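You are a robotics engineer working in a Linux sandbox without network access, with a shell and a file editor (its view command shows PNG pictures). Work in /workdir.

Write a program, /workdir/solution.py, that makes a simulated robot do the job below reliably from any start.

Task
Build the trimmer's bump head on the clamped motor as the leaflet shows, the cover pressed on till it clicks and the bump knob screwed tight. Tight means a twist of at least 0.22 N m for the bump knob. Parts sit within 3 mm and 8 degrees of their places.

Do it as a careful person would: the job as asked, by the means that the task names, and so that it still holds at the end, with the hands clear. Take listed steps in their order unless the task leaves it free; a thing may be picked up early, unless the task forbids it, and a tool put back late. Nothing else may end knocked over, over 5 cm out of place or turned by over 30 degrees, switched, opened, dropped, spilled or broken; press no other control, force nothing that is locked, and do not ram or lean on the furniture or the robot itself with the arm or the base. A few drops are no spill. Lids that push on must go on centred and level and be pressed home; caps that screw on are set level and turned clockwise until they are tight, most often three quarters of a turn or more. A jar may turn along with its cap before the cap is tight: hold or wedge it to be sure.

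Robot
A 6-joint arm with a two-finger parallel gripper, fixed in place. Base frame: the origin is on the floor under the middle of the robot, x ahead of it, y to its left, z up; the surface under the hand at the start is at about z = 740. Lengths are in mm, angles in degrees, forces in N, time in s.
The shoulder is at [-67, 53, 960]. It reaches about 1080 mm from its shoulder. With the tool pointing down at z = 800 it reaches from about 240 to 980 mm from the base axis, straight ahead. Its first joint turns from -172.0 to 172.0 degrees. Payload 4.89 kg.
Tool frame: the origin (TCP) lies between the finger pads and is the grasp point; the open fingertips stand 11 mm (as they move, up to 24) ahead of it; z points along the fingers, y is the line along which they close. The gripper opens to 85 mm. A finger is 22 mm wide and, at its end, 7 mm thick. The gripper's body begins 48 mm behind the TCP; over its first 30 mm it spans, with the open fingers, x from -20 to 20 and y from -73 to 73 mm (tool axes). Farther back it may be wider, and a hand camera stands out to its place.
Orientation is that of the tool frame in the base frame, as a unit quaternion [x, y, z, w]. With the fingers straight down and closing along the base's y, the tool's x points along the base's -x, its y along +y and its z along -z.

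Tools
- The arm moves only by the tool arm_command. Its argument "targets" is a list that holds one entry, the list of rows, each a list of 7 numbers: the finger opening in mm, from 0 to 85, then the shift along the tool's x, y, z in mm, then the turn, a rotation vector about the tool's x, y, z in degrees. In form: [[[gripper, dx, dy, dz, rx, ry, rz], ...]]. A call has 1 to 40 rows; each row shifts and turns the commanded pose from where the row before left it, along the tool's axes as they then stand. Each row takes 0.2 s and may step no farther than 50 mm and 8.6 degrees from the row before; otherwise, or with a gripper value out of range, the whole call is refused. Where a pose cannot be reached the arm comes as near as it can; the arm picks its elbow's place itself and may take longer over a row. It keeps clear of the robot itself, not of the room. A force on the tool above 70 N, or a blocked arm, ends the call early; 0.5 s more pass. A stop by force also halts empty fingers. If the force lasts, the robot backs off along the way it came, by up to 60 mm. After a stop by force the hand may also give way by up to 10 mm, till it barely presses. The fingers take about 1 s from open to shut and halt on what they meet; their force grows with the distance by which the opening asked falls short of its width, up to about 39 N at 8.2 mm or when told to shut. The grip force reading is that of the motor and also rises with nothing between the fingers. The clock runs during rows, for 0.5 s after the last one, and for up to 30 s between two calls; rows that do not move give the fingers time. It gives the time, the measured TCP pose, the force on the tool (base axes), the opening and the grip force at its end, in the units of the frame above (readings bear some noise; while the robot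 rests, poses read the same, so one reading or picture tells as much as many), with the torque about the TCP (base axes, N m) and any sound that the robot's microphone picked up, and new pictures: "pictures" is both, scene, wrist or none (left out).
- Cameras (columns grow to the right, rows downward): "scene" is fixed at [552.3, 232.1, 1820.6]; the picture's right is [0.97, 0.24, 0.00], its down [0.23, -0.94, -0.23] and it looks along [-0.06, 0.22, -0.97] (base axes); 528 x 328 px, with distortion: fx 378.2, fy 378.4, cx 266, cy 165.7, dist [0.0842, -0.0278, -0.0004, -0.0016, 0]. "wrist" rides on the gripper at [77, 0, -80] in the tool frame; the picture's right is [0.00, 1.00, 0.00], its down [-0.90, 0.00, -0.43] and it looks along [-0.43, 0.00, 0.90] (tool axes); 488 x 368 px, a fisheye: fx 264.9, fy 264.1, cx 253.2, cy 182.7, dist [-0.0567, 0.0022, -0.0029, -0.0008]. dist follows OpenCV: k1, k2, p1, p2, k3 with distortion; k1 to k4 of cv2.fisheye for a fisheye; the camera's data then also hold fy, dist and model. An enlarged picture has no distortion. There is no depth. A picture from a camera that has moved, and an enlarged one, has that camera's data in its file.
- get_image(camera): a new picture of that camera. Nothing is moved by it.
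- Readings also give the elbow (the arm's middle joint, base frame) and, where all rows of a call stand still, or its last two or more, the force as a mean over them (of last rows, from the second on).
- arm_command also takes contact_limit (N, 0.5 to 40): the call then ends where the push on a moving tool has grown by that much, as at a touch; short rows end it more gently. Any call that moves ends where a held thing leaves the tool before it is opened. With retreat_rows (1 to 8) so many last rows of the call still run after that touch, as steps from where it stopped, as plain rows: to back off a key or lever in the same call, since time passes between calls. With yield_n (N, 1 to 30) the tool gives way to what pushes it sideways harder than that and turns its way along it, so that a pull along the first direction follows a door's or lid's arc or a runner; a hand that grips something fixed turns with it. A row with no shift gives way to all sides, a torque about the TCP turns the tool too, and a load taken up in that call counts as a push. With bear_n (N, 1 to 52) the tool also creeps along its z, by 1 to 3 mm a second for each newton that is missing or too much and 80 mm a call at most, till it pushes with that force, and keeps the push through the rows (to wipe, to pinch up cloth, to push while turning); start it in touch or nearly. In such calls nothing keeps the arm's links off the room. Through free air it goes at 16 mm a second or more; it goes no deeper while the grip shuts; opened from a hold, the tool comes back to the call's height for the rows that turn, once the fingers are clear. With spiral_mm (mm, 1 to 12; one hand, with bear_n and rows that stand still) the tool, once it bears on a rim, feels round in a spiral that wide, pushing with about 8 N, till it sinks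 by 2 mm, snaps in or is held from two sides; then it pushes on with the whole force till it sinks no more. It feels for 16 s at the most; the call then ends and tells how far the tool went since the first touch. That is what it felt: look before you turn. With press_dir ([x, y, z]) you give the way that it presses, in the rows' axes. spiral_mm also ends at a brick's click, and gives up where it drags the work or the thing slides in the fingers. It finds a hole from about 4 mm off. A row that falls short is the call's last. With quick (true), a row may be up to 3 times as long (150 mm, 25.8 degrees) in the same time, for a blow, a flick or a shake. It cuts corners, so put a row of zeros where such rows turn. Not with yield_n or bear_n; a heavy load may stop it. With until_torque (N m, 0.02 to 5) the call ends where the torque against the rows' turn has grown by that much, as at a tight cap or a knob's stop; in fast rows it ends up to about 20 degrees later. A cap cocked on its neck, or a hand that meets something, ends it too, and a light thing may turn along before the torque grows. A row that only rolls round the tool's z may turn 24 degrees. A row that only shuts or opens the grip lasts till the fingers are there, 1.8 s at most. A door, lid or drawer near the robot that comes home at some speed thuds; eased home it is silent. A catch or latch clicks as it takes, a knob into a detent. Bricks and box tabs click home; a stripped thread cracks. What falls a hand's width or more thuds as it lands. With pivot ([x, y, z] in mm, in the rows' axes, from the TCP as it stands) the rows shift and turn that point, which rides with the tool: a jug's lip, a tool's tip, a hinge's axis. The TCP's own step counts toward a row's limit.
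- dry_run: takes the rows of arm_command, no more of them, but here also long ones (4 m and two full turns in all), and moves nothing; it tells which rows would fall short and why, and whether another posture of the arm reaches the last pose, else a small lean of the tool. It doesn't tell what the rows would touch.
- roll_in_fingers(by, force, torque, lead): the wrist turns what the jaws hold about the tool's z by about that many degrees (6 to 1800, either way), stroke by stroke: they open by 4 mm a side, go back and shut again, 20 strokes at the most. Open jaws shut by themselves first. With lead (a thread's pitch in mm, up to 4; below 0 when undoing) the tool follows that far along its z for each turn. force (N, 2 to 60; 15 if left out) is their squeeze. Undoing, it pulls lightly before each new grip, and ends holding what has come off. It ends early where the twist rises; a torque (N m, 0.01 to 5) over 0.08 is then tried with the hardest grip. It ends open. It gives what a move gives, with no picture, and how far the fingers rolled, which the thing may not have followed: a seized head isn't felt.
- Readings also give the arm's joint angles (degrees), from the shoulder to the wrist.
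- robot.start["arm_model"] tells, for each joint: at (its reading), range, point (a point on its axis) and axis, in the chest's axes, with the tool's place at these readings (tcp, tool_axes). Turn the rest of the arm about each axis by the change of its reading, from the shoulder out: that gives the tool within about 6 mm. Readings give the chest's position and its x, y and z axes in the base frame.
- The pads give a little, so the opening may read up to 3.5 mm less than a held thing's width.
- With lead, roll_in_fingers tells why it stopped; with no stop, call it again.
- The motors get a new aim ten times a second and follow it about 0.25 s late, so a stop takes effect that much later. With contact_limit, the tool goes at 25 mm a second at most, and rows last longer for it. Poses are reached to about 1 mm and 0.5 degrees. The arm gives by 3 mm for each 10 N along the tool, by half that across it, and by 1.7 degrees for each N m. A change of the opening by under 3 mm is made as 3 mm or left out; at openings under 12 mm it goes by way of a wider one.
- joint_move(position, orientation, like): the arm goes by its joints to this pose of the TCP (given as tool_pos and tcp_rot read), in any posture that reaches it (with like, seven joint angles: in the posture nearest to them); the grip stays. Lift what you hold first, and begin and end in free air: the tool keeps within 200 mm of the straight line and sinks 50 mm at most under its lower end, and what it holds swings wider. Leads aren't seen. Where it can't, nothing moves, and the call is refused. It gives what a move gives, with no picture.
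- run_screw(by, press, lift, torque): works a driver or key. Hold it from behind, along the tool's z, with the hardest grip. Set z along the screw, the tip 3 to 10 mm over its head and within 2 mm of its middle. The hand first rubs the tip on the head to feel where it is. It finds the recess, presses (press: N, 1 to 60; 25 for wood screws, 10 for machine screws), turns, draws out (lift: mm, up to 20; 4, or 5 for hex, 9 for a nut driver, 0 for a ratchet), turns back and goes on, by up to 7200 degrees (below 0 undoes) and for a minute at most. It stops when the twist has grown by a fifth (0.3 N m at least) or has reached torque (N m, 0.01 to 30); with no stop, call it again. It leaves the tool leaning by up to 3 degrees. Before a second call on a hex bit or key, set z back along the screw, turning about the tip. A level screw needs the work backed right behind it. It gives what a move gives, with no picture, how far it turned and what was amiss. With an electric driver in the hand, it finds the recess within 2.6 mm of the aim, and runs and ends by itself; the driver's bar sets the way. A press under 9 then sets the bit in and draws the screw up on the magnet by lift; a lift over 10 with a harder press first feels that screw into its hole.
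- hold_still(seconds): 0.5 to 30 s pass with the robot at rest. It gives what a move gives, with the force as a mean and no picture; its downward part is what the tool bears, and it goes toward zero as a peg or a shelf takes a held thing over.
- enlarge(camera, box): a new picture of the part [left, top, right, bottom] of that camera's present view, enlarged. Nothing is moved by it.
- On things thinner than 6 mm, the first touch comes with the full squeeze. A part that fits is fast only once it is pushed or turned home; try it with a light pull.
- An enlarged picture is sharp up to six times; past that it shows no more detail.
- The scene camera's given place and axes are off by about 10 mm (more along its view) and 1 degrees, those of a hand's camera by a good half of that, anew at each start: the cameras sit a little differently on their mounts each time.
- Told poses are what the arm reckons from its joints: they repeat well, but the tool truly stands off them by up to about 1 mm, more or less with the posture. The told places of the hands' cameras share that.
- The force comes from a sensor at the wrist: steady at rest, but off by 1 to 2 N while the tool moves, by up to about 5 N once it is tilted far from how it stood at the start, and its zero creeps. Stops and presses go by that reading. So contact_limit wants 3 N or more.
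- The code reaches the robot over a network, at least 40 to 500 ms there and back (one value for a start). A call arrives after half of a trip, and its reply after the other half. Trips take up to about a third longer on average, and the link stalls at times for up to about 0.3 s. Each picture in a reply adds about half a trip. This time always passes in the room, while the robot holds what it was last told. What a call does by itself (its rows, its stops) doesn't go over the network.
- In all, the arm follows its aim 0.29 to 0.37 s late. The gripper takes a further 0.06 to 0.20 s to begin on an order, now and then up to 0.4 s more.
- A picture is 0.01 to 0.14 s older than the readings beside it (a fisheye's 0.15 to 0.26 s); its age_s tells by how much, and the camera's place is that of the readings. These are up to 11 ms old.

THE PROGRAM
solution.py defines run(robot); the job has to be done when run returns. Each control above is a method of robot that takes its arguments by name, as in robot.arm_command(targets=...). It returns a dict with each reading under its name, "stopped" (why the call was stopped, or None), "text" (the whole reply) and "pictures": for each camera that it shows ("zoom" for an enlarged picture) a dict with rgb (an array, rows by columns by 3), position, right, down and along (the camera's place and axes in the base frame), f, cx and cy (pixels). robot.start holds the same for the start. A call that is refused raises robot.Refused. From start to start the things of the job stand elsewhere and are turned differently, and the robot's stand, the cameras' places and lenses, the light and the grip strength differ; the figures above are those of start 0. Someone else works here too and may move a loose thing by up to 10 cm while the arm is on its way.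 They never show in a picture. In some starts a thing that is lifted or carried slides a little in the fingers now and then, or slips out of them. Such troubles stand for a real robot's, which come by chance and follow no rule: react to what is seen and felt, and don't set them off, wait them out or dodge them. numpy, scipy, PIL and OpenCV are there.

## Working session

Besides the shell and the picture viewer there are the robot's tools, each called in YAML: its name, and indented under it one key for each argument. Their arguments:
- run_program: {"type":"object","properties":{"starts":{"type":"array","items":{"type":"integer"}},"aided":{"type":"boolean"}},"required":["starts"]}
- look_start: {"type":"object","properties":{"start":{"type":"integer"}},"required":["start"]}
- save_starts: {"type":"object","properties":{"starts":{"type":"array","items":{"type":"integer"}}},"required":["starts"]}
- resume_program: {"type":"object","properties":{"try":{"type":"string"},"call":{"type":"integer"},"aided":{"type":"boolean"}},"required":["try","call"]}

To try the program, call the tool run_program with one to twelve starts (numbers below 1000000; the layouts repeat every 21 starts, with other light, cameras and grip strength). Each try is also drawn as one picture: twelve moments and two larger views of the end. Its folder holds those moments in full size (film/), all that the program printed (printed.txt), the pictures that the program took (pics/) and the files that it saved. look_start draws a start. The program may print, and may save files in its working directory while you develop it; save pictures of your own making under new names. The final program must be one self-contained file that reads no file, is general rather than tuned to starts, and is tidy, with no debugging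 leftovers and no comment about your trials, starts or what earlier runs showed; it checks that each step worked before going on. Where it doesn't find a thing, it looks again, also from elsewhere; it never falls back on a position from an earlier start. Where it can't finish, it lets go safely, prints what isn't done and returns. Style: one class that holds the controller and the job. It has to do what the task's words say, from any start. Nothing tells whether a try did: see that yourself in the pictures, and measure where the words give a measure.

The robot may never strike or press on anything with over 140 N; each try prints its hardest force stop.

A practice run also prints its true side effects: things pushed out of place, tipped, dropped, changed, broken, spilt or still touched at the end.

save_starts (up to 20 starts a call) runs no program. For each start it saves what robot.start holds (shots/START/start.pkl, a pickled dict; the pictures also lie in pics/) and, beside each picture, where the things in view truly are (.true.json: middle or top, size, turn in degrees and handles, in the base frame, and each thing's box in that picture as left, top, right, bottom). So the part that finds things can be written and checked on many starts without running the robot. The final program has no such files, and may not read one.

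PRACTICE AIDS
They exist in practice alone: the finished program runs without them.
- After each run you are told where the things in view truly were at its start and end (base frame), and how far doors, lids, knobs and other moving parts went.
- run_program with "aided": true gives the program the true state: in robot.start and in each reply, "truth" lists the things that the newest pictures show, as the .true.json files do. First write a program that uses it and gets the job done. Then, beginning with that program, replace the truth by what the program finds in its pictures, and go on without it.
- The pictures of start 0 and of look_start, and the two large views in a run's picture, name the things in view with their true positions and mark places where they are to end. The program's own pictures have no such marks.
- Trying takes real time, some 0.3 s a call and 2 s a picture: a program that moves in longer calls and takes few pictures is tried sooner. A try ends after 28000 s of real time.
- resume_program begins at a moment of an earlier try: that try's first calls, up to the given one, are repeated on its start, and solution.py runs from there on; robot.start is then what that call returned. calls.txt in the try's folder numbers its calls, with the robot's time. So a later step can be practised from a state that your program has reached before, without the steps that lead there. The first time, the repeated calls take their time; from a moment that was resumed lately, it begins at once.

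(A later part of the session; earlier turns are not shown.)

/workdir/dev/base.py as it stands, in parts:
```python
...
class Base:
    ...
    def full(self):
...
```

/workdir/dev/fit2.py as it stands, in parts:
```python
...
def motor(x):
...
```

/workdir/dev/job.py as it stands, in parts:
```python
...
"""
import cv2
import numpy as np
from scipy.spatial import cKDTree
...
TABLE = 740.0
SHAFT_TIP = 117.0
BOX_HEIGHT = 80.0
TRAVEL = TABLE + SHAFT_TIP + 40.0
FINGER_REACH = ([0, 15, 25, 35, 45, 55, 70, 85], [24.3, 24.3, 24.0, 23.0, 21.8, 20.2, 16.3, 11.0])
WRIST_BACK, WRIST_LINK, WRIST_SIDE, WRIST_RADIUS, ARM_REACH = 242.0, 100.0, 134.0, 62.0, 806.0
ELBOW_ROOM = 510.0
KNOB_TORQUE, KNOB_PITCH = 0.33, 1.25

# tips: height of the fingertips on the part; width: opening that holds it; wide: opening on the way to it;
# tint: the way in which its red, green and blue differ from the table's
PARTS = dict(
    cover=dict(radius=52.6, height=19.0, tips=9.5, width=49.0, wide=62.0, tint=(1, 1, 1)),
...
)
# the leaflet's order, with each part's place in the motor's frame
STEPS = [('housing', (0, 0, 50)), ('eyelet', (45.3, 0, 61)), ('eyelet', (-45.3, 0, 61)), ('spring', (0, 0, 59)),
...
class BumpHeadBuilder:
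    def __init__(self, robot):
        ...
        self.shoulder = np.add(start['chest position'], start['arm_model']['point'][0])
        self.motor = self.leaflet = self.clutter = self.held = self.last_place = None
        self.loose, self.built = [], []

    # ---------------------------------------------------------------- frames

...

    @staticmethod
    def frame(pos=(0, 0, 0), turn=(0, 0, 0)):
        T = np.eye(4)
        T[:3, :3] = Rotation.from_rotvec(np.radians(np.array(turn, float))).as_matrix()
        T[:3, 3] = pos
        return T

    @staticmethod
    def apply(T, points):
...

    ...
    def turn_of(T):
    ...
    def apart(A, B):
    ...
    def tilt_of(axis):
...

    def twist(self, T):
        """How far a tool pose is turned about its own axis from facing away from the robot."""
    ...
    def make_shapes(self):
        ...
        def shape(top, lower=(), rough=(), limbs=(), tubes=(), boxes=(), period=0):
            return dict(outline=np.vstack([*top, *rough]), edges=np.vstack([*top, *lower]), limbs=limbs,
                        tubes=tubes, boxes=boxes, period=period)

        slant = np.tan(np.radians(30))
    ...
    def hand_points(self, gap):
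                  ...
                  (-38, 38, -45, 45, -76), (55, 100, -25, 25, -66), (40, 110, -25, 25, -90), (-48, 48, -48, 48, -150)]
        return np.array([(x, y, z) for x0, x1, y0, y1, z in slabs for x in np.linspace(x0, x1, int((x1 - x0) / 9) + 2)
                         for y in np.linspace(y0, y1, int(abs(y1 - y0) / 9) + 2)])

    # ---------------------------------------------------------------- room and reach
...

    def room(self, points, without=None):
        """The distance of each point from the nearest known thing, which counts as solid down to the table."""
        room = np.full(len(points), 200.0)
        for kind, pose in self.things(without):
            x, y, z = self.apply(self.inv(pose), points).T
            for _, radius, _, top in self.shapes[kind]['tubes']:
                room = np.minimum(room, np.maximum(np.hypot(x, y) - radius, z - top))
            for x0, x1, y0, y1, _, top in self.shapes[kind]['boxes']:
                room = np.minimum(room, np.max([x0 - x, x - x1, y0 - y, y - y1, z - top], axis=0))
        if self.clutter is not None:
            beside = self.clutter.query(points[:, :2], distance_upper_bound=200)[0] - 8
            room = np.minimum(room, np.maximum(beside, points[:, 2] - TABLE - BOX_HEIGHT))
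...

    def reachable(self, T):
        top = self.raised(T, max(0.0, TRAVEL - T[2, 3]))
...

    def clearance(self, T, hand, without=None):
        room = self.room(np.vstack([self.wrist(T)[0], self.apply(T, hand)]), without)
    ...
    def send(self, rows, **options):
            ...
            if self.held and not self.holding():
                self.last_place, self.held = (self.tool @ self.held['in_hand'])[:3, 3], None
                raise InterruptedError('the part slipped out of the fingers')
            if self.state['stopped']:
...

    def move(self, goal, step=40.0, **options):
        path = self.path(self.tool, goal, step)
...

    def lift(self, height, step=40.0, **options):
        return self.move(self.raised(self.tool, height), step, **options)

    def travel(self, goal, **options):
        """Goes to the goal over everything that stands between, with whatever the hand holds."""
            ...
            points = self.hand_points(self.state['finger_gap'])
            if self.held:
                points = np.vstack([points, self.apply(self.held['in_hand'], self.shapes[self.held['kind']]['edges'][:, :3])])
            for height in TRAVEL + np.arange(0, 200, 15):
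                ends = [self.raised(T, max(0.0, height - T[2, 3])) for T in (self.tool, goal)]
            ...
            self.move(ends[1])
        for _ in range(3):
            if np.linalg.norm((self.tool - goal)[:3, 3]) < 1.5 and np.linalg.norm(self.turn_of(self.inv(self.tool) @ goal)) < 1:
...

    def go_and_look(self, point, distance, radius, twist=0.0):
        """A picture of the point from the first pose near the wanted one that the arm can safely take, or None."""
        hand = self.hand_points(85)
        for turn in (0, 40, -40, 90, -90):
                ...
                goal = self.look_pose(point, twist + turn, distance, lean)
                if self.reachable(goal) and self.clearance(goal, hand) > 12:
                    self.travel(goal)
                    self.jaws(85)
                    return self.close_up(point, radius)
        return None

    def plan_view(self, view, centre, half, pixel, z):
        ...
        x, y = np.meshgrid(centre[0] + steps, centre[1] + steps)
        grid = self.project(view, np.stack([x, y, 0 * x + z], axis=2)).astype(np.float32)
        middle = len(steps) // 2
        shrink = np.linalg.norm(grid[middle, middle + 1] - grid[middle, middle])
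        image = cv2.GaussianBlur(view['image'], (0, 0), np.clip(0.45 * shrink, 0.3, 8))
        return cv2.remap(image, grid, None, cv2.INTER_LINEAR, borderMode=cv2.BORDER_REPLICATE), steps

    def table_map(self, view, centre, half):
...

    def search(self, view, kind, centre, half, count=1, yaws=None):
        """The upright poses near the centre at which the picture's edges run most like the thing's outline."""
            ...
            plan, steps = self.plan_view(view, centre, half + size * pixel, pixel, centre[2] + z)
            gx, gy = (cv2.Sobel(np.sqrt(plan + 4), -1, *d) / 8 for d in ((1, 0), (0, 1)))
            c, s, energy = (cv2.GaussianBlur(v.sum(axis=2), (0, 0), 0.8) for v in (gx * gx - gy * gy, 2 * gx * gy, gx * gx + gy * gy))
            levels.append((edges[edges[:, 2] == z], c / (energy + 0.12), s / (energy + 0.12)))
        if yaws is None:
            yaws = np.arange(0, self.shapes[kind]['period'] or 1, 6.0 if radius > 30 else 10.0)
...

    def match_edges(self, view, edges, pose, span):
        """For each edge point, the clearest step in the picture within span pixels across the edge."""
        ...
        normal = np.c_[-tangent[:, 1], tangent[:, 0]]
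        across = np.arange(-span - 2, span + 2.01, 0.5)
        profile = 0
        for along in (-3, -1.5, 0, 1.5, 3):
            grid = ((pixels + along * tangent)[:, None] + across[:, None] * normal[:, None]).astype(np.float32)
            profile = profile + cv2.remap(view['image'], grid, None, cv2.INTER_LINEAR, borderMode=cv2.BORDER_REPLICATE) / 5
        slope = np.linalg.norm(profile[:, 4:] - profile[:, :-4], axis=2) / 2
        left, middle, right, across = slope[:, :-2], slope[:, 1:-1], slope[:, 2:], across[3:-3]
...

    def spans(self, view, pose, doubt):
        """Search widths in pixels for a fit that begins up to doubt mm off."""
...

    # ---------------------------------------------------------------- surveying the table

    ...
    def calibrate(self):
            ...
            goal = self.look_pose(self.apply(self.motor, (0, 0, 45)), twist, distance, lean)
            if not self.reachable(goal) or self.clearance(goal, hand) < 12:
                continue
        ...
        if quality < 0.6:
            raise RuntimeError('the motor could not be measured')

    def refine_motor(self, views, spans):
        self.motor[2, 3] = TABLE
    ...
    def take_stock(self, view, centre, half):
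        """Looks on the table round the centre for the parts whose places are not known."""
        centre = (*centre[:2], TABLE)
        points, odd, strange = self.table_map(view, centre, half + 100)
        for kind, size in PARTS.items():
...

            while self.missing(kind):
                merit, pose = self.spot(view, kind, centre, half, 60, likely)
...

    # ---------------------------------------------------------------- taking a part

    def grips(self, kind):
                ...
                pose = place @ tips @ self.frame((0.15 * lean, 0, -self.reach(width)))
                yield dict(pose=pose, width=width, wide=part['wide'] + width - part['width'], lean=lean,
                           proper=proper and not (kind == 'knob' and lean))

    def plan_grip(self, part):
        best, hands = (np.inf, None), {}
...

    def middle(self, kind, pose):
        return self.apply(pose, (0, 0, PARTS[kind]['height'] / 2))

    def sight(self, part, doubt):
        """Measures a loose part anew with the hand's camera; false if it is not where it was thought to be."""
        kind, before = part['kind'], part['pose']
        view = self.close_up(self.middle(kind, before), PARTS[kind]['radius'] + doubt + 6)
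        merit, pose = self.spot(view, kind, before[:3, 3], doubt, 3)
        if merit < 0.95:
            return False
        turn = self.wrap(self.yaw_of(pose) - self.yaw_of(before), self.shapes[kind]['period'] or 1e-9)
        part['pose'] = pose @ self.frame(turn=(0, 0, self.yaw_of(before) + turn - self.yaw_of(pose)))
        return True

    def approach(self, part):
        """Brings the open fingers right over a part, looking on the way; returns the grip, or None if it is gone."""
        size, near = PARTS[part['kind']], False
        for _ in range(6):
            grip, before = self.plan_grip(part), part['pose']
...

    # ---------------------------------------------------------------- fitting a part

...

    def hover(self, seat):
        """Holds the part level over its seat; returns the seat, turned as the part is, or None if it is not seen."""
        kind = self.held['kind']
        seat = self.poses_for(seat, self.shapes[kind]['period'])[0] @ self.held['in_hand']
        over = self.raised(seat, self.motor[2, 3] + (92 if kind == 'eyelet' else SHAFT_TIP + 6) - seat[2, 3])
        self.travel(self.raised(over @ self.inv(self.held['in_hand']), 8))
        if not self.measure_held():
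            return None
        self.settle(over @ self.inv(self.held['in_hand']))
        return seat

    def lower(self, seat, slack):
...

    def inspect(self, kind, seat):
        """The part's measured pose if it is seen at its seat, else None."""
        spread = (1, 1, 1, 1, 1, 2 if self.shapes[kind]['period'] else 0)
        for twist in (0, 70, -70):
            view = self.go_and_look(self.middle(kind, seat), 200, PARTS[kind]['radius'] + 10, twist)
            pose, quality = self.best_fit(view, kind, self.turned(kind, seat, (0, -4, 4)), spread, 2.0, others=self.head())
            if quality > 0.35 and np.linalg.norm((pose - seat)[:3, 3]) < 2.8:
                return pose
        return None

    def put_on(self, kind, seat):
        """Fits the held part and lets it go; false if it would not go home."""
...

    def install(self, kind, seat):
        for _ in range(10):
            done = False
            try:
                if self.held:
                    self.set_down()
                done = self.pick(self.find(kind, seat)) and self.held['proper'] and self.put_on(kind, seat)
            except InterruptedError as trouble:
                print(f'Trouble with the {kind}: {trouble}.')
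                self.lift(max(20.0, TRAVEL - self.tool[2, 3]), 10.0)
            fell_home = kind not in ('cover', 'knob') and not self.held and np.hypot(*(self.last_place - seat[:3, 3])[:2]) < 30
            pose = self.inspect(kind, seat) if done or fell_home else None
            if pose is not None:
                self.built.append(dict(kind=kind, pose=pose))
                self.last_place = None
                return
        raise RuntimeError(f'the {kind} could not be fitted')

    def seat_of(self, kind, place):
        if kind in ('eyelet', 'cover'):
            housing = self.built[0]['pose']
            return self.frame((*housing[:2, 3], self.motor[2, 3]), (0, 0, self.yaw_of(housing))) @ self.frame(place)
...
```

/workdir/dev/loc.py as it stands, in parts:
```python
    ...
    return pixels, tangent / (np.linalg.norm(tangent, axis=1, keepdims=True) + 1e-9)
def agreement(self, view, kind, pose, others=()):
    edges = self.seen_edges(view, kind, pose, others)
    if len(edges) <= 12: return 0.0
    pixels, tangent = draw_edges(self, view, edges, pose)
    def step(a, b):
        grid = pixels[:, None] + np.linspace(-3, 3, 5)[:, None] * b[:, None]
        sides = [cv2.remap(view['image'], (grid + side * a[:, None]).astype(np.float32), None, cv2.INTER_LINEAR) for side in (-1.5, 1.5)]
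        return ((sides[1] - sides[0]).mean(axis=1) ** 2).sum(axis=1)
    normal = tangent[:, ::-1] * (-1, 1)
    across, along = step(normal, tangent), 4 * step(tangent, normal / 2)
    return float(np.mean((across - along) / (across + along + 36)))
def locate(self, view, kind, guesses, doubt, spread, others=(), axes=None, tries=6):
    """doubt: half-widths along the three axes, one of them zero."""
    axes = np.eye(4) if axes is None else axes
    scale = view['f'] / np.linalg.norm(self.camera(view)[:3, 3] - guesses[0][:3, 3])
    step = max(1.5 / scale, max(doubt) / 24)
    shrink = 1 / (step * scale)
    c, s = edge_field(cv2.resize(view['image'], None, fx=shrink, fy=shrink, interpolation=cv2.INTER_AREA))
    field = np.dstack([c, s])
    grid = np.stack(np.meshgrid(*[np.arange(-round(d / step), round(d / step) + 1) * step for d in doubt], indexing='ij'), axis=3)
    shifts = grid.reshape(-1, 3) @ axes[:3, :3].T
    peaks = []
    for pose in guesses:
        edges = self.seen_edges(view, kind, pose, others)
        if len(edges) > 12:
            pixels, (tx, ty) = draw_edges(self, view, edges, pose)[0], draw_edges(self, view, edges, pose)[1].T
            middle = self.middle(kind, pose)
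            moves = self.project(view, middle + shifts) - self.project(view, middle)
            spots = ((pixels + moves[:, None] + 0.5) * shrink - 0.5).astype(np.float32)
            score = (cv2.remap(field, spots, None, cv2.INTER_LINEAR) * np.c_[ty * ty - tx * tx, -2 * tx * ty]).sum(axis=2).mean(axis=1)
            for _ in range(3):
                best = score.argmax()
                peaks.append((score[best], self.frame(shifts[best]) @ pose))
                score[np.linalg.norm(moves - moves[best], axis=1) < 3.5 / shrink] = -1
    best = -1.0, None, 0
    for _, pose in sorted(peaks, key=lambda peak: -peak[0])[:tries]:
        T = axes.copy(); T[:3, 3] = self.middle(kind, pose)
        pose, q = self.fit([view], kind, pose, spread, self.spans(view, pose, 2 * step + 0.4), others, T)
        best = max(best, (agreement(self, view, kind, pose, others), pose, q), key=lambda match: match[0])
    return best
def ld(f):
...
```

```bash
cd /workdir && cp dev/job.py dev/job_v2.py && cat > dev/edit1.py <<'E'
import re
s = open('dev/job.py').read()
def cut(a, b, new):
    global s
    i = s.index(a); j = s.index(b, i)
    s = s[:i] + new + s[j:]
def sub(a, b):
    global s
    assert s.count(a) == 1, (s.count(a), a)
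    s = s.replace(a, b)

sub('''KNOB_TORQUE, KNOB_PITCH = 0.33, 1.25
''', '''KNOB_TORQUE, KNOB_PITCH = 0.33, 1.25
EXPECTED, UNEXPECTED = 0.85, 1.05  # merit that a match needs where a part should be, and where it merely may be
''')
sub('''# the leaflet's order''', '''# the other ways in which a part comes to rest, and the height and width at which it is then taken
FALLEN = dict(
    spool=dict(turns=[(0, 90, 0), (0, 129, 0), (0, 180, 0)], hold=11.0, width=75.5),
    knob=dict(turns=[(0, 90, 0), (0, 180, 0)], hold=9.0, width=45.8),
    eyelet=dict(turns=[(0, 90, 0), (90, 0, 0)], hold=10.0, width=12.0),
    collar=dict(turns=[(0, 90, 0)], hold=4.5, width=23.9),
    spring=dict(turns=[(0, 90, 0)], hold=12.0, width=19.6),
)
# the leaflet's order''')
sub('''        self.motor = self.leaflet = self.clutter = self.held = self.last_place = None
        self.loose, self.built = [], []
''', '''        self.table = TABLE
        self.motor = self.leaflet = self.clutter = self.held = None
        self.loose, self.built, self.trail = [], [], []
''')
sub('''    def twist(self, T):''', '''    def middle(self, kind, pose):
        return self.apply(pose, (0, 0, PARTS[kind]['height'] / 2))

    def hull(self, kind, pose):
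        return self.apply(pose, self.shapes[kind]['hull'])

    def resting(self, kind, place, pose):
        """The pose moved so that the part, turned as it is, lies with its middle over the place."""
        return self.frame(np.subtract(place, (*self.middle(kind, pose)[:2], self.hull(kind, pose)[:, 2].min()))) @ pose

    def turned(self, kind, pose, turns):
        """The pose turned about the plumb line through the part's middle, as far as that shows."""
        if not self.shapes[kind]['period'] and abs(pose[2, 2]) > 0.98:
            return [pose]
        middle = self.middle(kind, pose)
        return [self.frame(middle, (0, 0, turn)) @ self.frame(-middle) @ pose for turn in turns]

    def twist(self, T):''')
sub('''            return dict(outline=np.vstack([*top, *rough]), edges=np.vstack([*top, *lower]), limbs=limbs,
                        tubes=tubes, boxes=boxes, period=period)
''', '''            hull = [arc(tube[1], z, 36)[:, :3] for tube in tubes for z in tube[2:]]
            hull += [[(x, y, z) for x in box[:2] for y in box[2:4] for z in box[4:]] for box in boxes]
            return dict(outline=np.vstack([*top, *rough]), edges=np.vstack([*top, *lower]), hull=np.vstack(hull),
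                        limbs=limbs, tubes=tubes, boxes=boxes, period=period)
''')
sub('''        return np.array([(x, y, z) for x0, x1, y0, y1, z in slabs for x in np.linspace(x0, x1, int((x1 - x0) / 9) + 2)
                         for y in np.linspace(y0, y1, int(abs(y1 - y0) / 9) + 2)])
''', '''        return np.array([(x, y, z) for x0, x1, y0, y1, z in slabs for pitch in [4 if z > -10 else 9]
                         for x in np.linspace(x0, x1, int((x1 - x0) / pitch) + 2)
                         for y in np.linspace(y0, y1, int(abs(y1 - y0) / pitch) + 2)])
''')
cut('''    def room(self, points''', '''        if self.clutter is not None:''', '''    def room(self, points, without=None):
        """The distance of each point from the nearest known thing; standing things count as solid down to the table."""
        room = np.full(len(points), 200.0)
        for kind, pose in self.things(without):
            x, y, z = self.apply(self.inv(pose), points).T
            r, under = np.hypot(x, y), -z - (200 if pose[2, 2] > 0.7 else 0)
            for inner, outer, _, top in self.shapes[kind]['tubes']:
                room = np.minimum(room, np.max([inner - r if inner > 30 else under, r - outer, z - top, under], axis=0))
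            for x0, x1, y0, y1, _, top in self.shapes[kind]['boxes']:
                room = np.minimum(room, np.max([x0 - x, x - x1, y0 - y, y - y1, z - top, under], axis=0))
''')
cut('''    def reachable(self, T):''', '''    def clearance(''', '''    def reachable(self, T, hand):
        """Whether the arm can take this pose and rise from it, with hand and wrist off the table."""
        joints, stretch = self.wrist(T)
        stretch = max(stretch, self.wrist(self.raised(T, max(0.0, TRAVEL - T[2, 3])))[1])
        if stretch > ARM_REACH or joints[:, 2].min() < TABLE + WRIST_RADIUS + 12 or abs(self.twist(T)) > 140:
            return False
        return bool((self.apply(T, hand)[:, 2] > self.table + np.where(hand[:, 2] > 0, 0.5, 7.0)).all())

''')
sub('''                self.last_place, self.held = (self.tool @ self.held['in_hand'])[:3, 3], None
''', '''                self.trail.append((self.tool @ self.held['in_hand'])[:3, 3])
                self.held = None
''')
cut('''    def move(self, goal, step''', '''    def lift(''', '''    def follow(self, path, **options):
        steps = [self.inv(a) @ b for a, b in zip(path, path[1:])]
        return self.send([[*s[:3, 3], *self.turn_of(s)] for s in steps], **options)

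    def move(self, goal, step=40.0, **options):
        return self.follow(self.path(self.tool, goal, step), **options)

''')
cut('''    def travel(self, goal''', '''        for _ in range(3):''', '''    def route(self, goal):
        """Poses up from here and over everything that stands between here and the goal; loads go slowly and low."""
        points, step = self.hand_points(self.state['finger_gap']), 40.0
        if self.held:
            points, step = np.vstack([points, self.hull(self.held['kind'], self.held['in_hand'])]), 20.0
        path, heights = self.path(self.tool, goal, step), []
        for T in path:
            T = self.raised(T, TABLE + TALLEST_PART + 10 - self.apply(T, points)[:, 2].min() if self.held else TRAVEL - T[2, 3])
            rise = next((rise for rise in range(0, 250, 10) if self.clearance(self.raised(T, rise), points) > 12), 250)
            heights.append(T[2, 3] + rise)
        heights[0], heights[-1] = max(heights[0], self.tool[2, 3]), max(heights[-1], goal[2, 3])
        rows = np.arange(len(path))
        heights = np.max(heights - 20.0 * np.abs(rows - rows[:, None]), axis=1)
        path = [self.raised(T, height - T[2, 3]) for T, height in zip(path, heights)]
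        return self.path(self.tool, path[0], step) + path

    def travel(self, goal, **options):
        if self.apart(self.tool, goal) > 25 or np.linalg.norm(self.turn_of(self.inv(self.tool) @ goal)) > 20:
            self.follow(self.route(goal))
''')
sub('''BOX_HEIGHT = 80.0
''', '''TALLEST_PART, BOX_HEIGHT = 46.0, 80.0
''')
sub('''                if self.reachable(goal) and self.clearance(goal, hand) > 12:
                    self.travel(goal)
                    self.jaws(85)
                    return self.close_up(point, radius)
        return None
''', '''                if self.reachable(goal, hand) and self.clearance(goal, hand) > 12:
                    self.travel(goal)
                    self.jaws(85)
                    return True
        return False
''')
sub('''    def go_and_look(self, point, distance, radius, twist=0.0):
        """A picture of the point from the first pose near the wanted one that the arm can safely take, or None."""
''', '''    def face(self, point, distance, twist=0.0):
        """Points the hand's camera at the point, from the first pose near the wanted one that the arm can safely take."""
''')
sub('''    def search(self, view, kind, centre, half, count=1, yaws=None):''', '''    @staticmethod
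    def edge_field(image, grain):
        """The edges' direction at each pixel as cosine and sine of twice their normal's angle; zero where there is none."""
        gx, gy = (cv2.Sobel(np.sqrt(image + 4), -1, *d) / 8 for d in ((1, 0), (0, 1)))
        c, s, energy = (cv2.GaussianBlur(v.sum(axis=2), (0, 0), 0.8) for v in (gx * gx - gy * gy, 2 * gx * gy, gx * gx + gy * gy))
        return c / (energy + grain), s / (energy + grain)

    def search(self, view, kind, centre, half, count=1, yaws=None):''')
cut('''            gx, gy = (cv2.Sobel(np.sqrt(plan''', '''        if yaws is None:''', '''            levels.append((edges[edges[:, 2] == z], *self.edge_field(plan, 0.12)))
''')
cut('''    def match_edges(''', '''        across = np.arange(-span - 2''', '''    def trace(self, view, edges, pose):
        """The edge points' pixels, and the tangents and normals there."""
        pixels = self.project(view, self.apply(pose, edges[:, :3]))
        tangent = self.project(view, self.apply(pose, edges[:, :3] + 0.1 * edges[:, 3:])) - pixels
        tangent /= np.linalg.norm(tangent, axis=1, keepdims=True) + 1e-9
        return pixels, tangent, tangent[:, ::-1] * (-1, 1)

    @staticmethod
    def sample(image, pixels):
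        return cv2.remap(image, pixels.astype(np.float32), None, cv2.INTER_LINEAR, borderMode=cv2.BORDER_REPLICATE)

    def match_edges(self, view, edges, pose, span):
        """For each edge point, the clearest step in the picture within span pixels across the edge."""
        pixels, tangent, normal = self.trace(view, edges, pose)
''')
cut('''        profile = 0
''', '''        slope = np.linalg''', '''        profile = np.mean([self.sample(view['image'], (pixels + along * tangent)[:, None] + across[:, None] * normal[:, None])
                           for along in (-3, -1.5, 0, 1.5, 3)], axis=0)
''')
sub('''        return cv2.remap(image, grid, None, cv2.INTER_LINEAR, borderMode=cv2.BORDER_REPLICATE), steps
''', '''        return self.sample(image, grid), steps
''')
sub('''axis=2)).astype(np.float32)
        middle = len(steps) // 2''', '''axis=2))
        middle = len(steps) // 2''')
cut('''    def spans(self''', '''    # ---------------------------------------------------------------- surveying''', '''    def agreement(self, view, kind, pose, others=()):
        """Near 1 where the picture changes across the thing's edges and not along them, 0 or less elsewhere."""
        edges = self.seen_edges(view, kind, pose, others)
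        if len(edges) <= 12:
            return 0.0
        pixels, tangent, normal = self.trace(view, edges, pose)

        def change(way, strip):
            grid = pixels[:, None] + np.linspace(-3, 3, 5)[:, None] * strip[:, None]
            step = self.sample(view['image'], grid + 1.5 * way[:, None]) - self.sample(view['image'], grid - 1.5 * way[:, None])
            return (step.mean(axis=1) ** 2).sum(axis=1)

        across, along = change(normal, tangent), 4 * change(tangent, normal / 2)
        return float(np.mean((across - along) / (across + along + 36)))

    def locate(self, view, kind, guesses, doubt, spread, axes=np.eye(4), tries=6):
        """The merit (0 to 2) and pose of the best match, with each guess slid by up to doubt along the axes."""
        others = self.head()
        scale = view['f'] / np.linalg.norm(self.camera(view)[:3, 3] - guesses[0][:3, 3])
        step = max(1.5 / scale, max(doubt) / 24)
        shrink = 1 / (step * scale)
        field = np.dstack(self.edge_field(cv2.resize(view['image'], None, fx=shrink, fy=shrink, interpolation=cv2.INTER_AREA), 0.04))
        grid = np.meshgrid(*[np.arange(-round(half / step), round(half / step) + 1) * step for half in doubt])
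        shifts, peaks = np.reshape(grid, (3, -1)).T @ axes[:3, :3].T, []
        for pose in guesses:
            edges, middle = self.seen_edges(view, kind, pose, others), self.middle(kind, pose)
            if len(edges) > 30:
                pixels, _, normal = self.trace(view, edges, pose)
                moves = shrink * (self.project(view, middle + shifts) - self.project(view, middle))
                wanted = np.c_[normal[:, 0] ** 2 - normal[:, 1] ** 2, 2 * normal[:, 0] * normal[:, 1]]
                score = np.tensordot(self.sample(field, shrink * (pixels + 0.5) - 0.5 + moves[:, None]), wanted) / len(edges)
                for _ in range(3):
                    best = score.argmax()
                    peaks.append((score[best], self.frame(shifts[best]) @ pose))
                    score[np.linalg.norm(moves - moves[best], axis=1) < 3.5] = -1
        spans = [span for span in (18, 12, 8, 5, 3) if span < (2 * step + 0.4) * scale] + [2]
        best = 0.0, None
        for _, pose in sorted(peaks, key=lambda peak: -peak[0])[:tries]:
            about = self.frame(self.middle(kind, pose) - axes[:3, 3]) @ axes
            pose, quality = self.fit([view], kind, pose, spread, spans, others, about)
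            best = max(best, (quality + self.agreement(view, kind, pose, others), pose), key=lambda match: match[0])
        return best

''')
sub('''            if not self.reachable(goal) or self.clearance''', '''            if not self.reachable(goal, hand) or self.clearance''')
sub('''            raise RuntimeError('the motor could not be measured')
''', '''            raise RuntimeError('the motor could not be measured')
        self.table = self.motor[2, 3]
''')
sub('''        centre = (*centre[:2], TABLE)
        points, odd''', '''        centre = (*centre[:2], self.table)
        points, odd''')
cut('''            while self.missing(kind):''', '''    # ---------------------------------------------------------------- taking a part''', '''            for score, pose in self.search(view, kind, centre, half, 60) if self.missing(kind) else ():
                if score > 0.2 and self.missing(kind) and likely(pose):
                    self.note(kind, *self.locate(view, kind, self.turned(kind, pose, (0, -5, 5)), (2, 2, 0), (2, 2, 0, 0, 0, 4), tries=3))

    def note(self, kind, merit, pose):
        if merit > UNEXPECTED:
            self.loose.append(dict(kind=kind, pose=pose))

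    def patches(self, view, centre, half, contrast, margin):
        """The points of each patch that differs from the wood and is not seen through a known thing."""
        points, _, strange = self.table_map(view, centre, half)
        mask = cv2.morphologyEx(np.uint8(strange > contrast), cv2.MORPH_OPEN, np.ones((3, 3))) > 0
        for z in (0, 10, 20, 35, 50, 70, 90, 110):
            rays = self.camera(view)[:3, 3] - points[mask]
            mask[mask] = self.room(points[mask] + z * rays / rays[:, 2:]) > margin
        count, labels = cv2.connectedComponents(np.uint8(mask))
        return [points[labels == label] for label in range(1, count)]

    def find_clutter(self, view):
        """Maps the large things on the table that are no part of the job."""
        patches = [patch for patch in self.patches(view, self.motor[:3, 3], 650, 9, 15) if len(patch) > 1000]
        self.clutter = cKDTree(np.vstack(patches)[:, :2]) if patches else None

    def examine(self, kind, place, doubt):
        """Looks from where the hand is for a part that rests near the place in any way."""
        turns = [(0, 0, 0)] + FALLEN.get(kind, dict(turns=[]))['turns']
        rests = [self.resting(kind, place, self.frame(turn=turn)) for turn in turns]
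        view = self.close_up(self.middle(kind, rests[0]), 1.3 * PARTS[kind]['radius'] + doubt + 6)
        matches = [self.locate(view, kind, self.turned(kind, pose, range(0, 360, 10)), (doubt, doubt, 0), (2, 2, 1, 3, 3, 4))
                   for pose in rests]
        self.note(kind, *max(matches, key=lambda match: match[0]))

    def scan(self, kind, place, twist=0.0):
        """Looks over the table round the place with the hand's camera."""
        place, size = (*place[:2], self.table), PARTS[kind]
        if not self.face(place, 310, twist):
            return
        view = self.close_up(place, 200)
        self.take_stock(view, place, 170)
        patches = [patch for patch in self.patches(view, place, 260, 5, 4) if 0.1 < len(patch) / size['radius'] ** 2 < 4]
        for middle in sorted((patch.mean(axis=0) for patch in patches), key=lambda middle: np.linalg.norm(middle - place))[:6]:
            if not self.at_hand(kind):
                ray = self.camera(view)[:3, 3] - middle
                self.examine(kind, (*(middle + ray * size['height'] / 2 / ray[2])[:2], self.table), 10 + size['radius'] / 2)

    def look_on_head(self, kind, seat):
        """Looks for a part that has stuck on or above its seat."""
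        if self.face(self.apply(self.motor, (0, 0, 85)), 200):
            view = self.close_up((*seat[:2, 3], TABLE + 95), PARTS[kind]['radius'] + 30)
            poses = [self.raised(seat, rise) for rise in np.arange(0, self.table + SHAFT_TIP - seat[2, 3], 4)]
            guesses = [guess for pose in poses for guess in self.turned(kind, pose, range(0, 180, 6))]
            self.note(kind, *self.locate(view, kind, guesses, (4, 4, 0), (2, 2, 3, 4, 4, 4), tries=12))

    def survey(self, side):
        self.park(side)
        self.take_stock(self.overview(), self.motor[:3, 3], 520)

    def at_hand(self, kind):
        return next((part for part in self.loose if part['kind'] == kind), None)

    def looks(self, kind, seat):
        """Takes one look after another for a lost part: along its last way, on the head, then all over the table."""
        trail = self.trail or [self.motor[:3, 3]]
        way = trail[-1] - trail[0]
        for share in (0.3, 0.9) if np.hypot(*way[:2]) > 120 else (0.5,):
            yield self.scan(kind, trail[0] + share * way)
        if np.hypot(*(trail[-1] - seat[:3, 3])[:2]) < 60:
            yield self.look_on_head(kind, seat)
        for twist in (110, -110):
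            yield self.scan(kind, trail[0] + 0.6 * way, twist)
        for side in (1, -1):
            yield self.survey(side)
        places = self.apply(self.motor, [(x, y, 0) for x in range(-400, 401, 200) for y in (-230, -50, 130)])
        for place in sorted(places, key=lambda place: np.linalg.norm(place - trail[0])):
            yield self.scan(kind, place)

    def find(self, kind, seat):
        looks = self.looks(kind, seat)
        while not self.at_hand(kind):
            if next(looks, StopIteration) is StopIteration:
                raise RuntimeError(f'the {kind} was not found')
        return self.at_hand(kind)

''')
cut('''    def plan_grip(self''', '''    # ---------------------------------------------------------------- fitting a part''', '''    def righting_grips(self, kind, pose):
        """Ways to hold a fallen part across the way that it has to be turned to stand again."""
        fallen, up = FALLEN[kind], pose[2, :3]
        level = np.degrees(np.arctan2(up[1], up[0]))
        for at in range(0, 360, 15) if up[2] < -0.98 else (level, level + 180):
            width = 17.0 if kind == 'eyelet' and abs(up[0]) > 0.7 else fallen['width']
            for lean in range(-170, 171, 10):
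                for shift in (0, -5, 5):
                    hold = self.upright((0, 0, fallen['hold']), at) @ self.frame(turn=(0, lean, 0))
                    if (pose @ hold)[2, 2] < -np.cos(np.radians(52)):
                        yield dict(pose=hold @ self.frame((shift, 0, 5 - self.reach(width))), width=width,
                                   wide=min(85.0, width + 13), cost=0.2 * abs(lean - 15) + abs(shift), proper=False)

    def plan_grip(self, part):
        kind, pose = part['kind'], part['pose']
        best, hands = (np.inf, None), {}
        for grip in self.grips(kind) if pose[2, 2] > 0.7 else self.righting_grips(kind, pose):
            T = pose @ grip['pose']
            cost = grip['cost'] + 0.02 * abs(self.twist(T))
            if grip['wide'] not in hands:
                hands[grip['wide']] = self.hand_points(grip['wide'])
            if cost < best[0] and self.reachable(T, hands[grip['wide']]):
                room = self.clearance(T, hands[grip['wide']], part)
                cost += 0.3 * max(0, 15 - room) + 4 * max(0, 4 - room)
                best = min(best, (cost, dict(grip, room=room)), key=lambda item: item[0])
        if best[1] is None:
            raise RuntimeError(f'the {kind} is out of reach')
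        return best[1]

    def sight(self, part, doubt):
        """Measures a loose part anew with the hand's camera; false if it is not where it was thought to be."""
        kind, pose = part['kind'], part['pose']
        view = self.close_up(self.middle(kind, pose), PARTS[kind]['radius'] + doubt + 6)
        flat = pose[2, 2] > 0.7 and self.room(self.hull(kind, pose), part).min() > 3 and pose[2, 3] < self.table + 3
        if flat:
            pose = self.frame((*pose[:2, 3], self.table), (0, 0, self.yaw_of(pose)))
        guesses = self.turned(kind, pose, range(-84, 91, 6))
        merit, pose = self.locate(view, kind, guesses, (doubt, doubt, 0), (2, 2, 0, 0, 0, 4) if flat else (2, 2, 1.5, 3, 3, 4))
        if merit > EXPECTED:
            part['pose'] = pose
        return merit > EXPECTED

    def approach(self, part):
        """Brings the open fingers right over a part, looking on the way; returns the grip, or None if it is gone."""
        near = False
        for _ in range(6):
            grip, before = self.plan_grip(part), part['pose']
            self.jaws(grip['wide'])
            goal, heights = before @ grip['pose'], self.hull(part['kind'], before)[:, 2]
            tips = max(heights.max() + 10, heights.min() + (0 if near else 70))
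            goal = self.raised(goal, tips - self.apply(goal, self.hand_points(grip['wide']))[:, 2].min())
            self.travel(goal, **(dict(contact_limit=8) if near else {}))
            if not self.sight(part, 10 if near else 22):
                break
            if near and self.apart(before, part['pose']) < 3 and np.linalg.norm(self.turn_of(self.inv(before) @ part['pose'])) < 10:
                return grip
            near = self.apart(before, part['pose']) < 15
        return None

    def holding(self):
        return abs(self.state['finger_gap'] - self.held['width']) < 3.2 and 'left the tool' not in str(self.state['stopped'])

    def measure_held(self):
        """Measures how the upright part sits in the fingers, in which it may have slid; false if it is not seen there."""
        kind, pose = self.held['kind'], self.tool @ self.held['in_hand']
        view = self.close_up(self.middle(kind, pose), PARTS[kind]['radius'] + 12)
        axes = self.frame(turn=(0, 0, np.degrees(np.arctan2(self.tool[1, 1], self.tool[0, 1])) - 90))
        merit, pose = self.locate(view, kind, self.turned(kind, pose, (0, -4, 4)), (0, 2, 8), (0.6, 1, 1.5, 0.7, 1, 1.5), axes)
        if merit > EXPECTED:
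            self.held['in_hand'] = self.inv(self.tool) @ pose
        return merit > EXPECTED

    def pick(self, part):
        """Tries once to take hold of a loose part and lift it."""
        kind = part['kind']
        grip = self.approach(part)
        self.loose, self.trail = [other for other in self.loose if other is not part], [self.middle(kind, part['pose'])]
        if grip is None:
            return False
        goal, bottom = part['pose'] @ grip['pose'], self.hull(kind, part['pose'])[:, 2].min()
        self.settle(self.raised(goal, self.tool[2, 3] - goal[2, 3]))
        self.move(goal, 4.0, contact_limit=6)
        if self.tool[2, 3] > goal[2, 3] + 2.5 or abs(self.jaws(0) - grip['width']) > 3.2:
            self.jaws(grip['wide'])
            self.lift(60, 10.0)
            return False
        self.held = dict(grip, kind=kind, in_hand=self.inv(self.tool) @ part['pose'])
        if bottom < TABLE + 20:
            self.lift(25, 8.0)
        elif self.lift(TABLE + SHAFT_TIP + 8 - bottom, 4.0, contact_limit=15):
            self.let_go()
            return False
        return True

    def let_go(self, rise=50):
        """Takes the load off, opens the fingers a little and draws them up."""
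        push = self.state['contact_force'][2]
        if push > 3:
            self.lift(0.3 * (push - 2), 1.0)
        held, self.held = self.held, None
        self.trail = [(self.tool @ held['in_hand'])[:3, 3]]
        self.jaws(min(85, held['width'] + (5 if held['kind'] == 'eyelet' else 9)))
        self.lift(rise, 10.0)

    def free_place(self, radius):
        places = self.apply(self.motor, [(x, y, 0) for x in range(-300, 301, 20) for y in range(-160, 61, 20)])
        far = np.linalg.norm((places - self.shoulder)[:, :2], axis=1)
        way = np.linalg.norm(places - self.tool[:3, 3], axis=1)
        return places[np.argmax(np.minimum(self.room(places), radius + 70) - np.maximum(0, far - 800) - 0.02 * way)]

    def set_down(self):
        """Puts the held part on a free place: so near to upright that it rights itself, or else on its side."""
        kind, in_hand = self.held['kind'], self.held['in_hand']
        size, hand = PARTS[kind], self.hand_points(self.held['wide'])
        place, slant = self.free_place(size['radius']), np.degrees(np.arctan2(in_hand[0, 2], -in_hand[2, 2]))
        steady = int(0.57 * np.degrees(np.arctan2(size['radius'], size['height'] / 2)))
        options = []
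        for tilt in [*range(0, steady, 10), 90, abs(slant)]:
            for heading in range(0, 360, 15):
                lean = slant - np.sign(slant) * tilt
                T = self.upright((0, 0, 0), heading) @ self.frame(turn=(0, lean, 0))
                T = self.resting(kind, place, T @ in_hand) @ self.inv(in_hand)
                if abs(lean) < 72 and self.reachable(T, hand):
                    cost = tilt + 2 * max(0, abs(lean) - 45) + 0.05 * abs(self.twist(T)) + 8 * max(0, 15 - self.clearance(T, hand))
                    options.append((cost, tilt, T))
        if not options:
            raise RuntimeError(f'there is no place for the {kind}')
        _, tilt, goal = min(options, key=lambda option: option[0])
        self.travel(self.raised(goal, 25))
        self.lift(-34, 1.5, contact_limit=5)
        self.let_go()
        pose = goal @ in_hand
        if tilt < steady:
            pose = self.resting(kind, place, self.frame(turn=-self.tilt_of(pose[:3, 2])) @ pose)
        self.loose.append(dict(kind=kind, pose=pose))

''')
sub('''                yield dict(pose=pose, width=width, wide=part['wide'] + width - part['width'], lean=lean,
                           proper=proper and not (kind == 'knob' and lean))
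''', '''                fits = proper and not (kind == 'knob' and lean)
                yield dict(pose=pose, width=width, wide=part['wide'] + width - part['width'],
                           cost=0.4 * abs(lean) + 12 * (not fits), proper=fits)
''')
cut('''    def hover(self''', '''        over = self.raised(seat''', '''    def hover(self, seat):
        """Holds the part level over its seat; returns the seat, turned as the part is, or None if it is not seen."""
        kind, hand = self.held['kind'], self.hand_points(self.held['width'] + 9)

        def cost(place):
            T = place @ self.inv(self.held['in_hand'])
            return (1000 * (not self.reachable(self.raised(T, 70), hand)) + abs(self.twist(T))
                    + 10 * max(0, -self.clearance(self.raised(T, 45), hand)))

        seat = min((seat @ self.frame(turn=(0, 0, turn)) for turn in range(0, 360, self.shapes[kind]['period'] or 10)), key=cost)
''')
cut('''    def inspect(self''', '''    def put_on(''', '''    def inspect(self, kind, seat):
        """The part's measured pose if it is seen at its seat, else None."""
        for twist in (0, 70, -70):
            if self.face(self.middle(kind, seat), 200, twist):
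                view = self.close_up(self.middle(kind, seat), PARTS[kind]['radius'] + 10)
                merit, pose = self.locate(view, kind, self.turned(kind, seat, (0, -4, 4)), (3.5, 3.5, 0), (1, 1, 1, 1, 1, 2))
                if merit > EXPECTED and np.linalg.norm((pose - seat)[:3, 3]) < 2.8:
                    return pose
        return None

''')
cut('''    def install(self''', '''    def seat_of(''', '''    def install(self, kind, seat):
        misfits = 0
        for _ in range(16):
            try:
                if self.held:
                    self.set_down()
                if self.pick(self.find(kind, seat)) and self.held['proper']:
                    pose = self.inspect(kind, seat) if self.put_on(kind, seat) else None
                    if pose is not None:
                        self.built.append(dict(kind=kind, pose=pose))
                        self.trail = []
                        return
                    misfits += 1
            except InterruptedError as trouble:
                print(f'Trouble with the {kind}: {trouble}.')
                self.lift(20, 10.0)
            if misfits > 3:
                break
        raise RuntimeError(f'the {kind} could not be fitted')

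''')
sub('''            if self.held:
                self.set_down()
        self.lift(max''', '''            with suppress(RuntimeError, InterruptedError, self.robot.Refused):
                if self.held:
                    self.set_down()
        self.held = None
        self.lift(max''')
sub('''import cv2
''', '''from contextlib import suppress

import cv2
''')
open('dev/job.py', 'w').write(s)
E
python3 dev/edit1.py && python3 -c "
import sys; sys.path.insert(0,'dev'); import job" && cat dev/t9.py && grep -n "last_place\|go_and_look\|best_fit\|self.spot\|poses_for\|\['lean'\]" dev/job.py
```

```text
from off import *
sys.path.insert(0,'.')
from mont import mont
ims=[]
for n,b,v in overviews():
    T=truth(v); t0=time.time()
    k=[t for kk,t in T if kk=='cover'][0]['centre']; P=b.search(v,'cover',(*k[:2],740),40)[0][1]; d=P[:2,3]-k[:2]
    b.take_stock(v,b.motor[:3,3],500)
    out=[]
    for p in b.loose:
        near=min(T,key=lambda kt:np.hypot(*(p['pose'][:2,3]-d-kt[1]['centre'][:2])))
        out.append('%s%s%.0f'%(p['kind'][:3],'' if near[0]==p['kind'] else '!!!',np.hypot(*(p['pose'][:2,3]-d-near[1]['centre'][:2]))))
    t1=time.time()
    b.find_clutter(v)
    # false merits: hide each found part from the search by keeping it known, and ask for one more
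    fal=[]
    b.missing=lambda kind:True
    orig=b.spot
    def spot(*a):
        m,P=orig(*a); fal.append('%.2f'%m); return 0,None
    b.spot=spot; cl=b.clutter; b.clutter=None; b.take_stock(v,b.motor[:3,3],500); b.clutter=cl
    print(n,len(b.loose),*out,'%.0fs'%(t1-t0),'false',*fal,flush=True)
    im,steps=b.plan_view(v,b.motor[:3,3],650,3.4,740); im=im[...,::-1].astype(np.uint8).copy()
    for q in b.clutter.data[::7]: cv2.circle(im,tuple(((q-b.motor[:2,3]+650)/3.4).astype(int).tolist()),0,(255,0,0))
    ims.append(im)
mont(ims,'v/plans.png',5)
```

```bash
cd /workdir && cat > dev/t9.py <<'E'
from off import *
sys.path.insert(0,'.')
from mont import mont
ims=[]
for n,b,v in overviews():
    T=truth(v); t0=time.time()
    k=[t for kk,t in T if kk=='cover'][0]['centre']; P=b.search(v,'cover',(*k[:2],740),40)[0][1]; d=P[:2,3]-k[:2]
    ms=[]; orig=b.note
    def note(kind,m,P): ms.append('%s%.2f'%(kind[:3],m)); orig(kind,m,P)
    b.note=note
    b.take_stock(v,b.motor[:3,3],500)
    out=[]
    for p in b.loose:
        near=min(T,key=lambda kt:np.hypot(*(p['pose'][:2,3]-d-kt[1]['centre'][:2])))
        out.append('%s%.0f'%('' if near[0]==p['kind'] else '!!!',np.hypot(*(p['pose'][:2,3]-d-near[1]['centre'][:2]))))
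    t1=time.time()
    b.find_clutter(v)
    fal=[]
    b.missing=lambda kind:True
    b.note=lambda kind,m,P: fal.append('%s%.2f'%(kind[:3],m)); cl=b.clutter; b.clutter=None; b.take_stock(v,b.motor[:3,3],500); b.clutter=cl
    print(n,len(b.loose),*out,*ms,'%.0fs'%(t1-t0),'false',*fal,flush=True)
    im,steps=b.plan_view(v,b.motor[:3,3],650,3.4,740); im=im[...,::-1].astype(np.uint8).copy()
    for q in (b.clutter.data[::7] if b.clutter else []): cv2.circle(im,tuple(((q-b.motor[:2,3]+650)/3.4).astype(int).tolist()),0,(255,0,0))
    ims.append(im)
mont(ims,'v/plans.png',5)
E
time python3 dev/t9.py
```

```text
Traceback (most recent call last):
  File "/workdir/dev/t9.py", line 5, in <module>
    for n,b,v in overviews():
                 ~~~~~~~~~^^
  File "/workdir/dev/off.py", line 21, in overviews
    b.find_leaflet(v)
    ~~~~~~~~~~~~~~^^^
  File "/workdir/dev/job.py", line 652, in find_leaflet
    score, pose = self.search(view, 'leaflet', self.apply(self.motor, (0, 250, 0)), 250, yaws=yaws)[0]
                  ~~~~~~~~~~~^^^^^^^^^^^^^^^^^^^^^^^^^^^^^^^^^^^^^^^^^^^^^^^^^^^^^^^^^^^^^^^^^^^^^^
  File "/workdir/dev/job.py", line 467, in search
    best, turn = np.full(c.shape, -1, np.float32), np.zeros(c.shape, np.float32)
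                         ^
UnboundLocalError: cannot access local variable 'c' where it is not associated with a value

real	0m0.572s
user	0m0.667s
sys	0m0.112s
```

```bash
cd /workdir && sed -i 's/best, turn = np.full(c.shape, -1, np.float32), np.zeros(c.shape, np.float32)/best, turn = np.full(plan.shape[:2], -1, np.float32), np.zeros(plan.shape[:2], np.float32)/' dev/job.py && time python3 dev/t9.py
```

```text
42 7 1 10 15 12 5 4 4 cov1.73 hou1.70 spo1.71 kno1.39 eye1.21 eye1.01 col1.52 spr1.34 11s false spo0.19 eye1.01 col0.48
43 8 1 3 6 4 4 5 4 5 cov1.73 hou1.77 spo1.68 kno1.35 eye1.16 eye1.21 col1.64 spr1.33 10s false
44 8 2 5 10 10 8 9 7 7 cov1.45 hou1.53 spo1.61 kno1.23 eye1.17 eye1.24 col1.68 spr1.42 10s false
45 8 1 3 5 4 4 3 5 5 cov1.66 hou1.75 spo1.76 kno1.58 eye1.29 eye1.22 col1.53 spr1.32 10s false
46 8 1 6 10 12 3 3 7 7 cov1.79 hou1.41 spo1.61 kno1.37 eye1.30 eye1.11 col1.51 spr1.28 10s false
47 6 0 2 2 2 3 2 cov1.74 hou1.72 spo1.79 kno1.41 eye1.00 eye0.95 col1.66 spr1.25 10s false eye1.00 eye0.95
48 8 1 3 2 6 6 4 6 4 cov1.75 hou1.75 spo1.74 kno1.49 eye1.12 eye1.27 col1.59 spr1.27 10s false
49 8 2 5 7 8 3 2 7 11 cov1.72 hou1.67 spo1.71 kno1.63 eye1.06 eye1.06 col1.94 spr1.32 10s false
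50 6 1 4 8 6 14 6 cov1.78 hou1.46 spo1.52 kno1.03 kno0.69 kno0.62 eye1.04 eye1.26 col1.60 spr1.40 10s false spo0.40 spo0.26 kno1.03 kno0.69 kno0.62 eye1.04
51 7 1 3 5 6 3 4 4 cov1.92 hou1.72 spo1.81 kno1.52 eye1.01 eye1.06 col1.69 spr1.34 9s false eye1.01
52 7 0 5 8 10 7 5 3 cov1.80 hou1.64 spo1.59 kno1.49 eye1.20 eye1.01 col1.60 spr1.49 9s false eye1.01
53 8 1 3 6 6 6 4 5 7 cov1.66 hou1.61 spo1.44 kno1.58 eye1.24 eye1.12 col1.68 spr1.66 9s false eye0.64 eye0.45
54 7 0 7 15 10 4 11 5 cov1.63 hou1.22 spo1.32 kno1.40 eye1.01 eye1.17 eye0.49 col1.40 spr1.35 9s false eye1.01 eye0.49
55 7 0 1 5 4 3 2 2 cov1.67 hou1.72 spo1.74 kno1.34 eye1.13 eye1.03 col1.65 spr1.22 9s false eye1.03
56 7 1 5 7 8 5 6 6 cov1.74 hou1.70 spo1.81 kno1.29 eye1.13 eye0.97 col1.62 spr1.27 8s false eye0.97
57 6 1 6 16 16 13 6 cov1.80 hou1.76 spo1.76 kno1.54 eye0.90 eye1.01 eye0.39 col1.96 spr1.46 8s false eye0.90 eye1.01 col0.54
58 6 1 2 2 3 5 3 cov1.69 hou1.63 spo1.72 kno1.49 eye1.02 eye1.01 col1.59 spr1.52 8s false eye1.02 eye1.01
59 8 2 13 15 16 13 8 9 7 cov1.49 hou1.56 spo1.66 kno1.36 eye1.19 eye1.19 col1.57 spr1.28 8s false
60 8 1 4 1 2 2 2 1 3 cov1.66 hou1.76 spo1.56 kno1.33 eye1.21 eye1.27 col1.61 spr1.38 8s false
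61 7 1 4 3 4 2 3 4 cov1.74 hou1.81 spo1.82 kno1.35 eye1.11 eye0.92 col1.69 spr1.34 8s false eye0.92
real	7m36.993s
user	7m27.929s
sys	0m24.078s
```

```bash
cd /workdir && python3 - <<'E'
s=open('dev/job.py').read()
a='''                    self.note(kind, *self.locate(view, kind, self.turned(kind, pose, (0, -5, 5)), (2, 2, 0), (2, 2, 0, 0, 0, 4), tries=3))
'''
b='''                    pose, quality = self.fit([view], kind, pose, (2, 2, 0, 0, 0, 4), (3, 2, 2))
                    self.note(kind, score + quality, pose)
'''
assert a in s
open('dev/job.py','w').write(s.replace(a,b))
E
sed -i 's/^    fal=\[\]$/    fal=[]/; s/^    b.note=lambda kind,m,P: fal.*$//' dev/t9.py && time python3 dev/t9.py | cut -c1-120
```

```text
42 8 1 10 15 12 5 5 4 4 cov1.75 hou1.67 spo1.77 kno1.58 eye1.70 eye1.62 col1.74 spr1.72 7s false
43 8 1 3 6 4 4 5 4 5 cov1.80 hou1.73 spo1.71 kno1.43 eye1.67 eye1.70 col1.77 spr1.75 7s false
44 8 2 5 10 10 8 9 7 7 cov1.48 hou1.41 spo1.63 kno1.40 eye1.73 eye1.72 col1.80 spr1.74 7s false
45 8 1 3 5 4 4 4 5 5 cov1.74 hou1.73 spo1.77 kno1.69 eye1.78 eye1.69 col1.69 spr1.68 7s false
46 8 1 6 10 12 3 3 7 7 cov1.90 hou1.45 spo1.70 kno1.49 eye1.78 eye1.67 col1.63 spr1.63 7s false
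47 8 0 2 2 2 2 1 3 2 cov1.78 hou1.70 spo1.79 kno1.53 eye1.70 eye1.60 col1.83 spr1.53 7s false
48 8 1 3 2 6 6 4 6 5 cov1.79 hou1.73 spo1.73 kno1.65 eye1.66 eye1.72 col1.78 spr1.63 7s false
49 8 2 5 7 8 3 3 7 10 cov1.78 hou1.67 spo1.72 kno1.73 eye1.71 eye1.71 col1.88 spr1.71 7s false
50 8 1 4 8 12 11 6 14 6 cov1.77 hou1.46 spo1.60 kno1.25 eye1.69 eye1.74 col1.64 spr1.74 7s false
51 8 1 3 5 6 2 3 4 4 cov1.91 hou1.76 spo1.81 kno1.57 eye1.70 eye1.65 col1.76 spr1.55 7s false
52 8 0 5 8 10 7 2 5 3 cov1.86 hou1.69 spo1.69 kno1.56 eye1.77 eye1.61 col1.71 spr1.76 7s false
53 8 1 4 6 6 6 4 5 7 cov1.76 hou1.57 spo1.61 kno1.61 eye1.72 eye1.69 col1.77 spr1.81 7s false
54 8 0 7 16 10 4 4 11 5 cov1.66 hou1.36 spo1.28 kno1.55 eye1.57 eye1.69 col1.57 spr1.76 7s false
55 8 0 1 5 4 3 3 2 3 cov1.72 hou1.70 spo1.79 kno1.48 eye1.67 eye1.62 col1.79 spr1.48 7s false
56 8 1 5 7 8 5 6 6 6 cov1.81 hou1.72 spo1.84 kno1.39 eye1.72 eye1.58 col1.74 spr1.60 7s false
57 8 1 6 16 16 10 5 13 6 cov1.86 hou1.73 spo1.76 kno1.65 eye1.60 eye1.69 col1.94 spr1.84 7s false
58 8 1 2 2 3 0 0 5 1 cov1.78 hou1.67 spo1.79 kno1.58 eye1.67 eye1.72 col1.69 spr1.88 7s false
59 8 2 13 15 16 13 8 9 7 cov1.36 hou1.51 spo1.68 kno1.48 eye1.69 eye1.74 col1.81 spr1.51 7s false
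60 8 1 4 1 2 2 2 1 3 cov1.75 hou1.68 spo1.69 kno1.49 eye1.81 eye1.74 col1.83 spr1.74 7s false
61 8 1 4 2 4 2 3 3 5 cov1.78 hou1.76 spo1.83 kno1.52 eye1.65 eye1.53 col1.85 spr1.69 7s false
real	3m19.809s
user	3m19.156s
sys	0m9.896s
```

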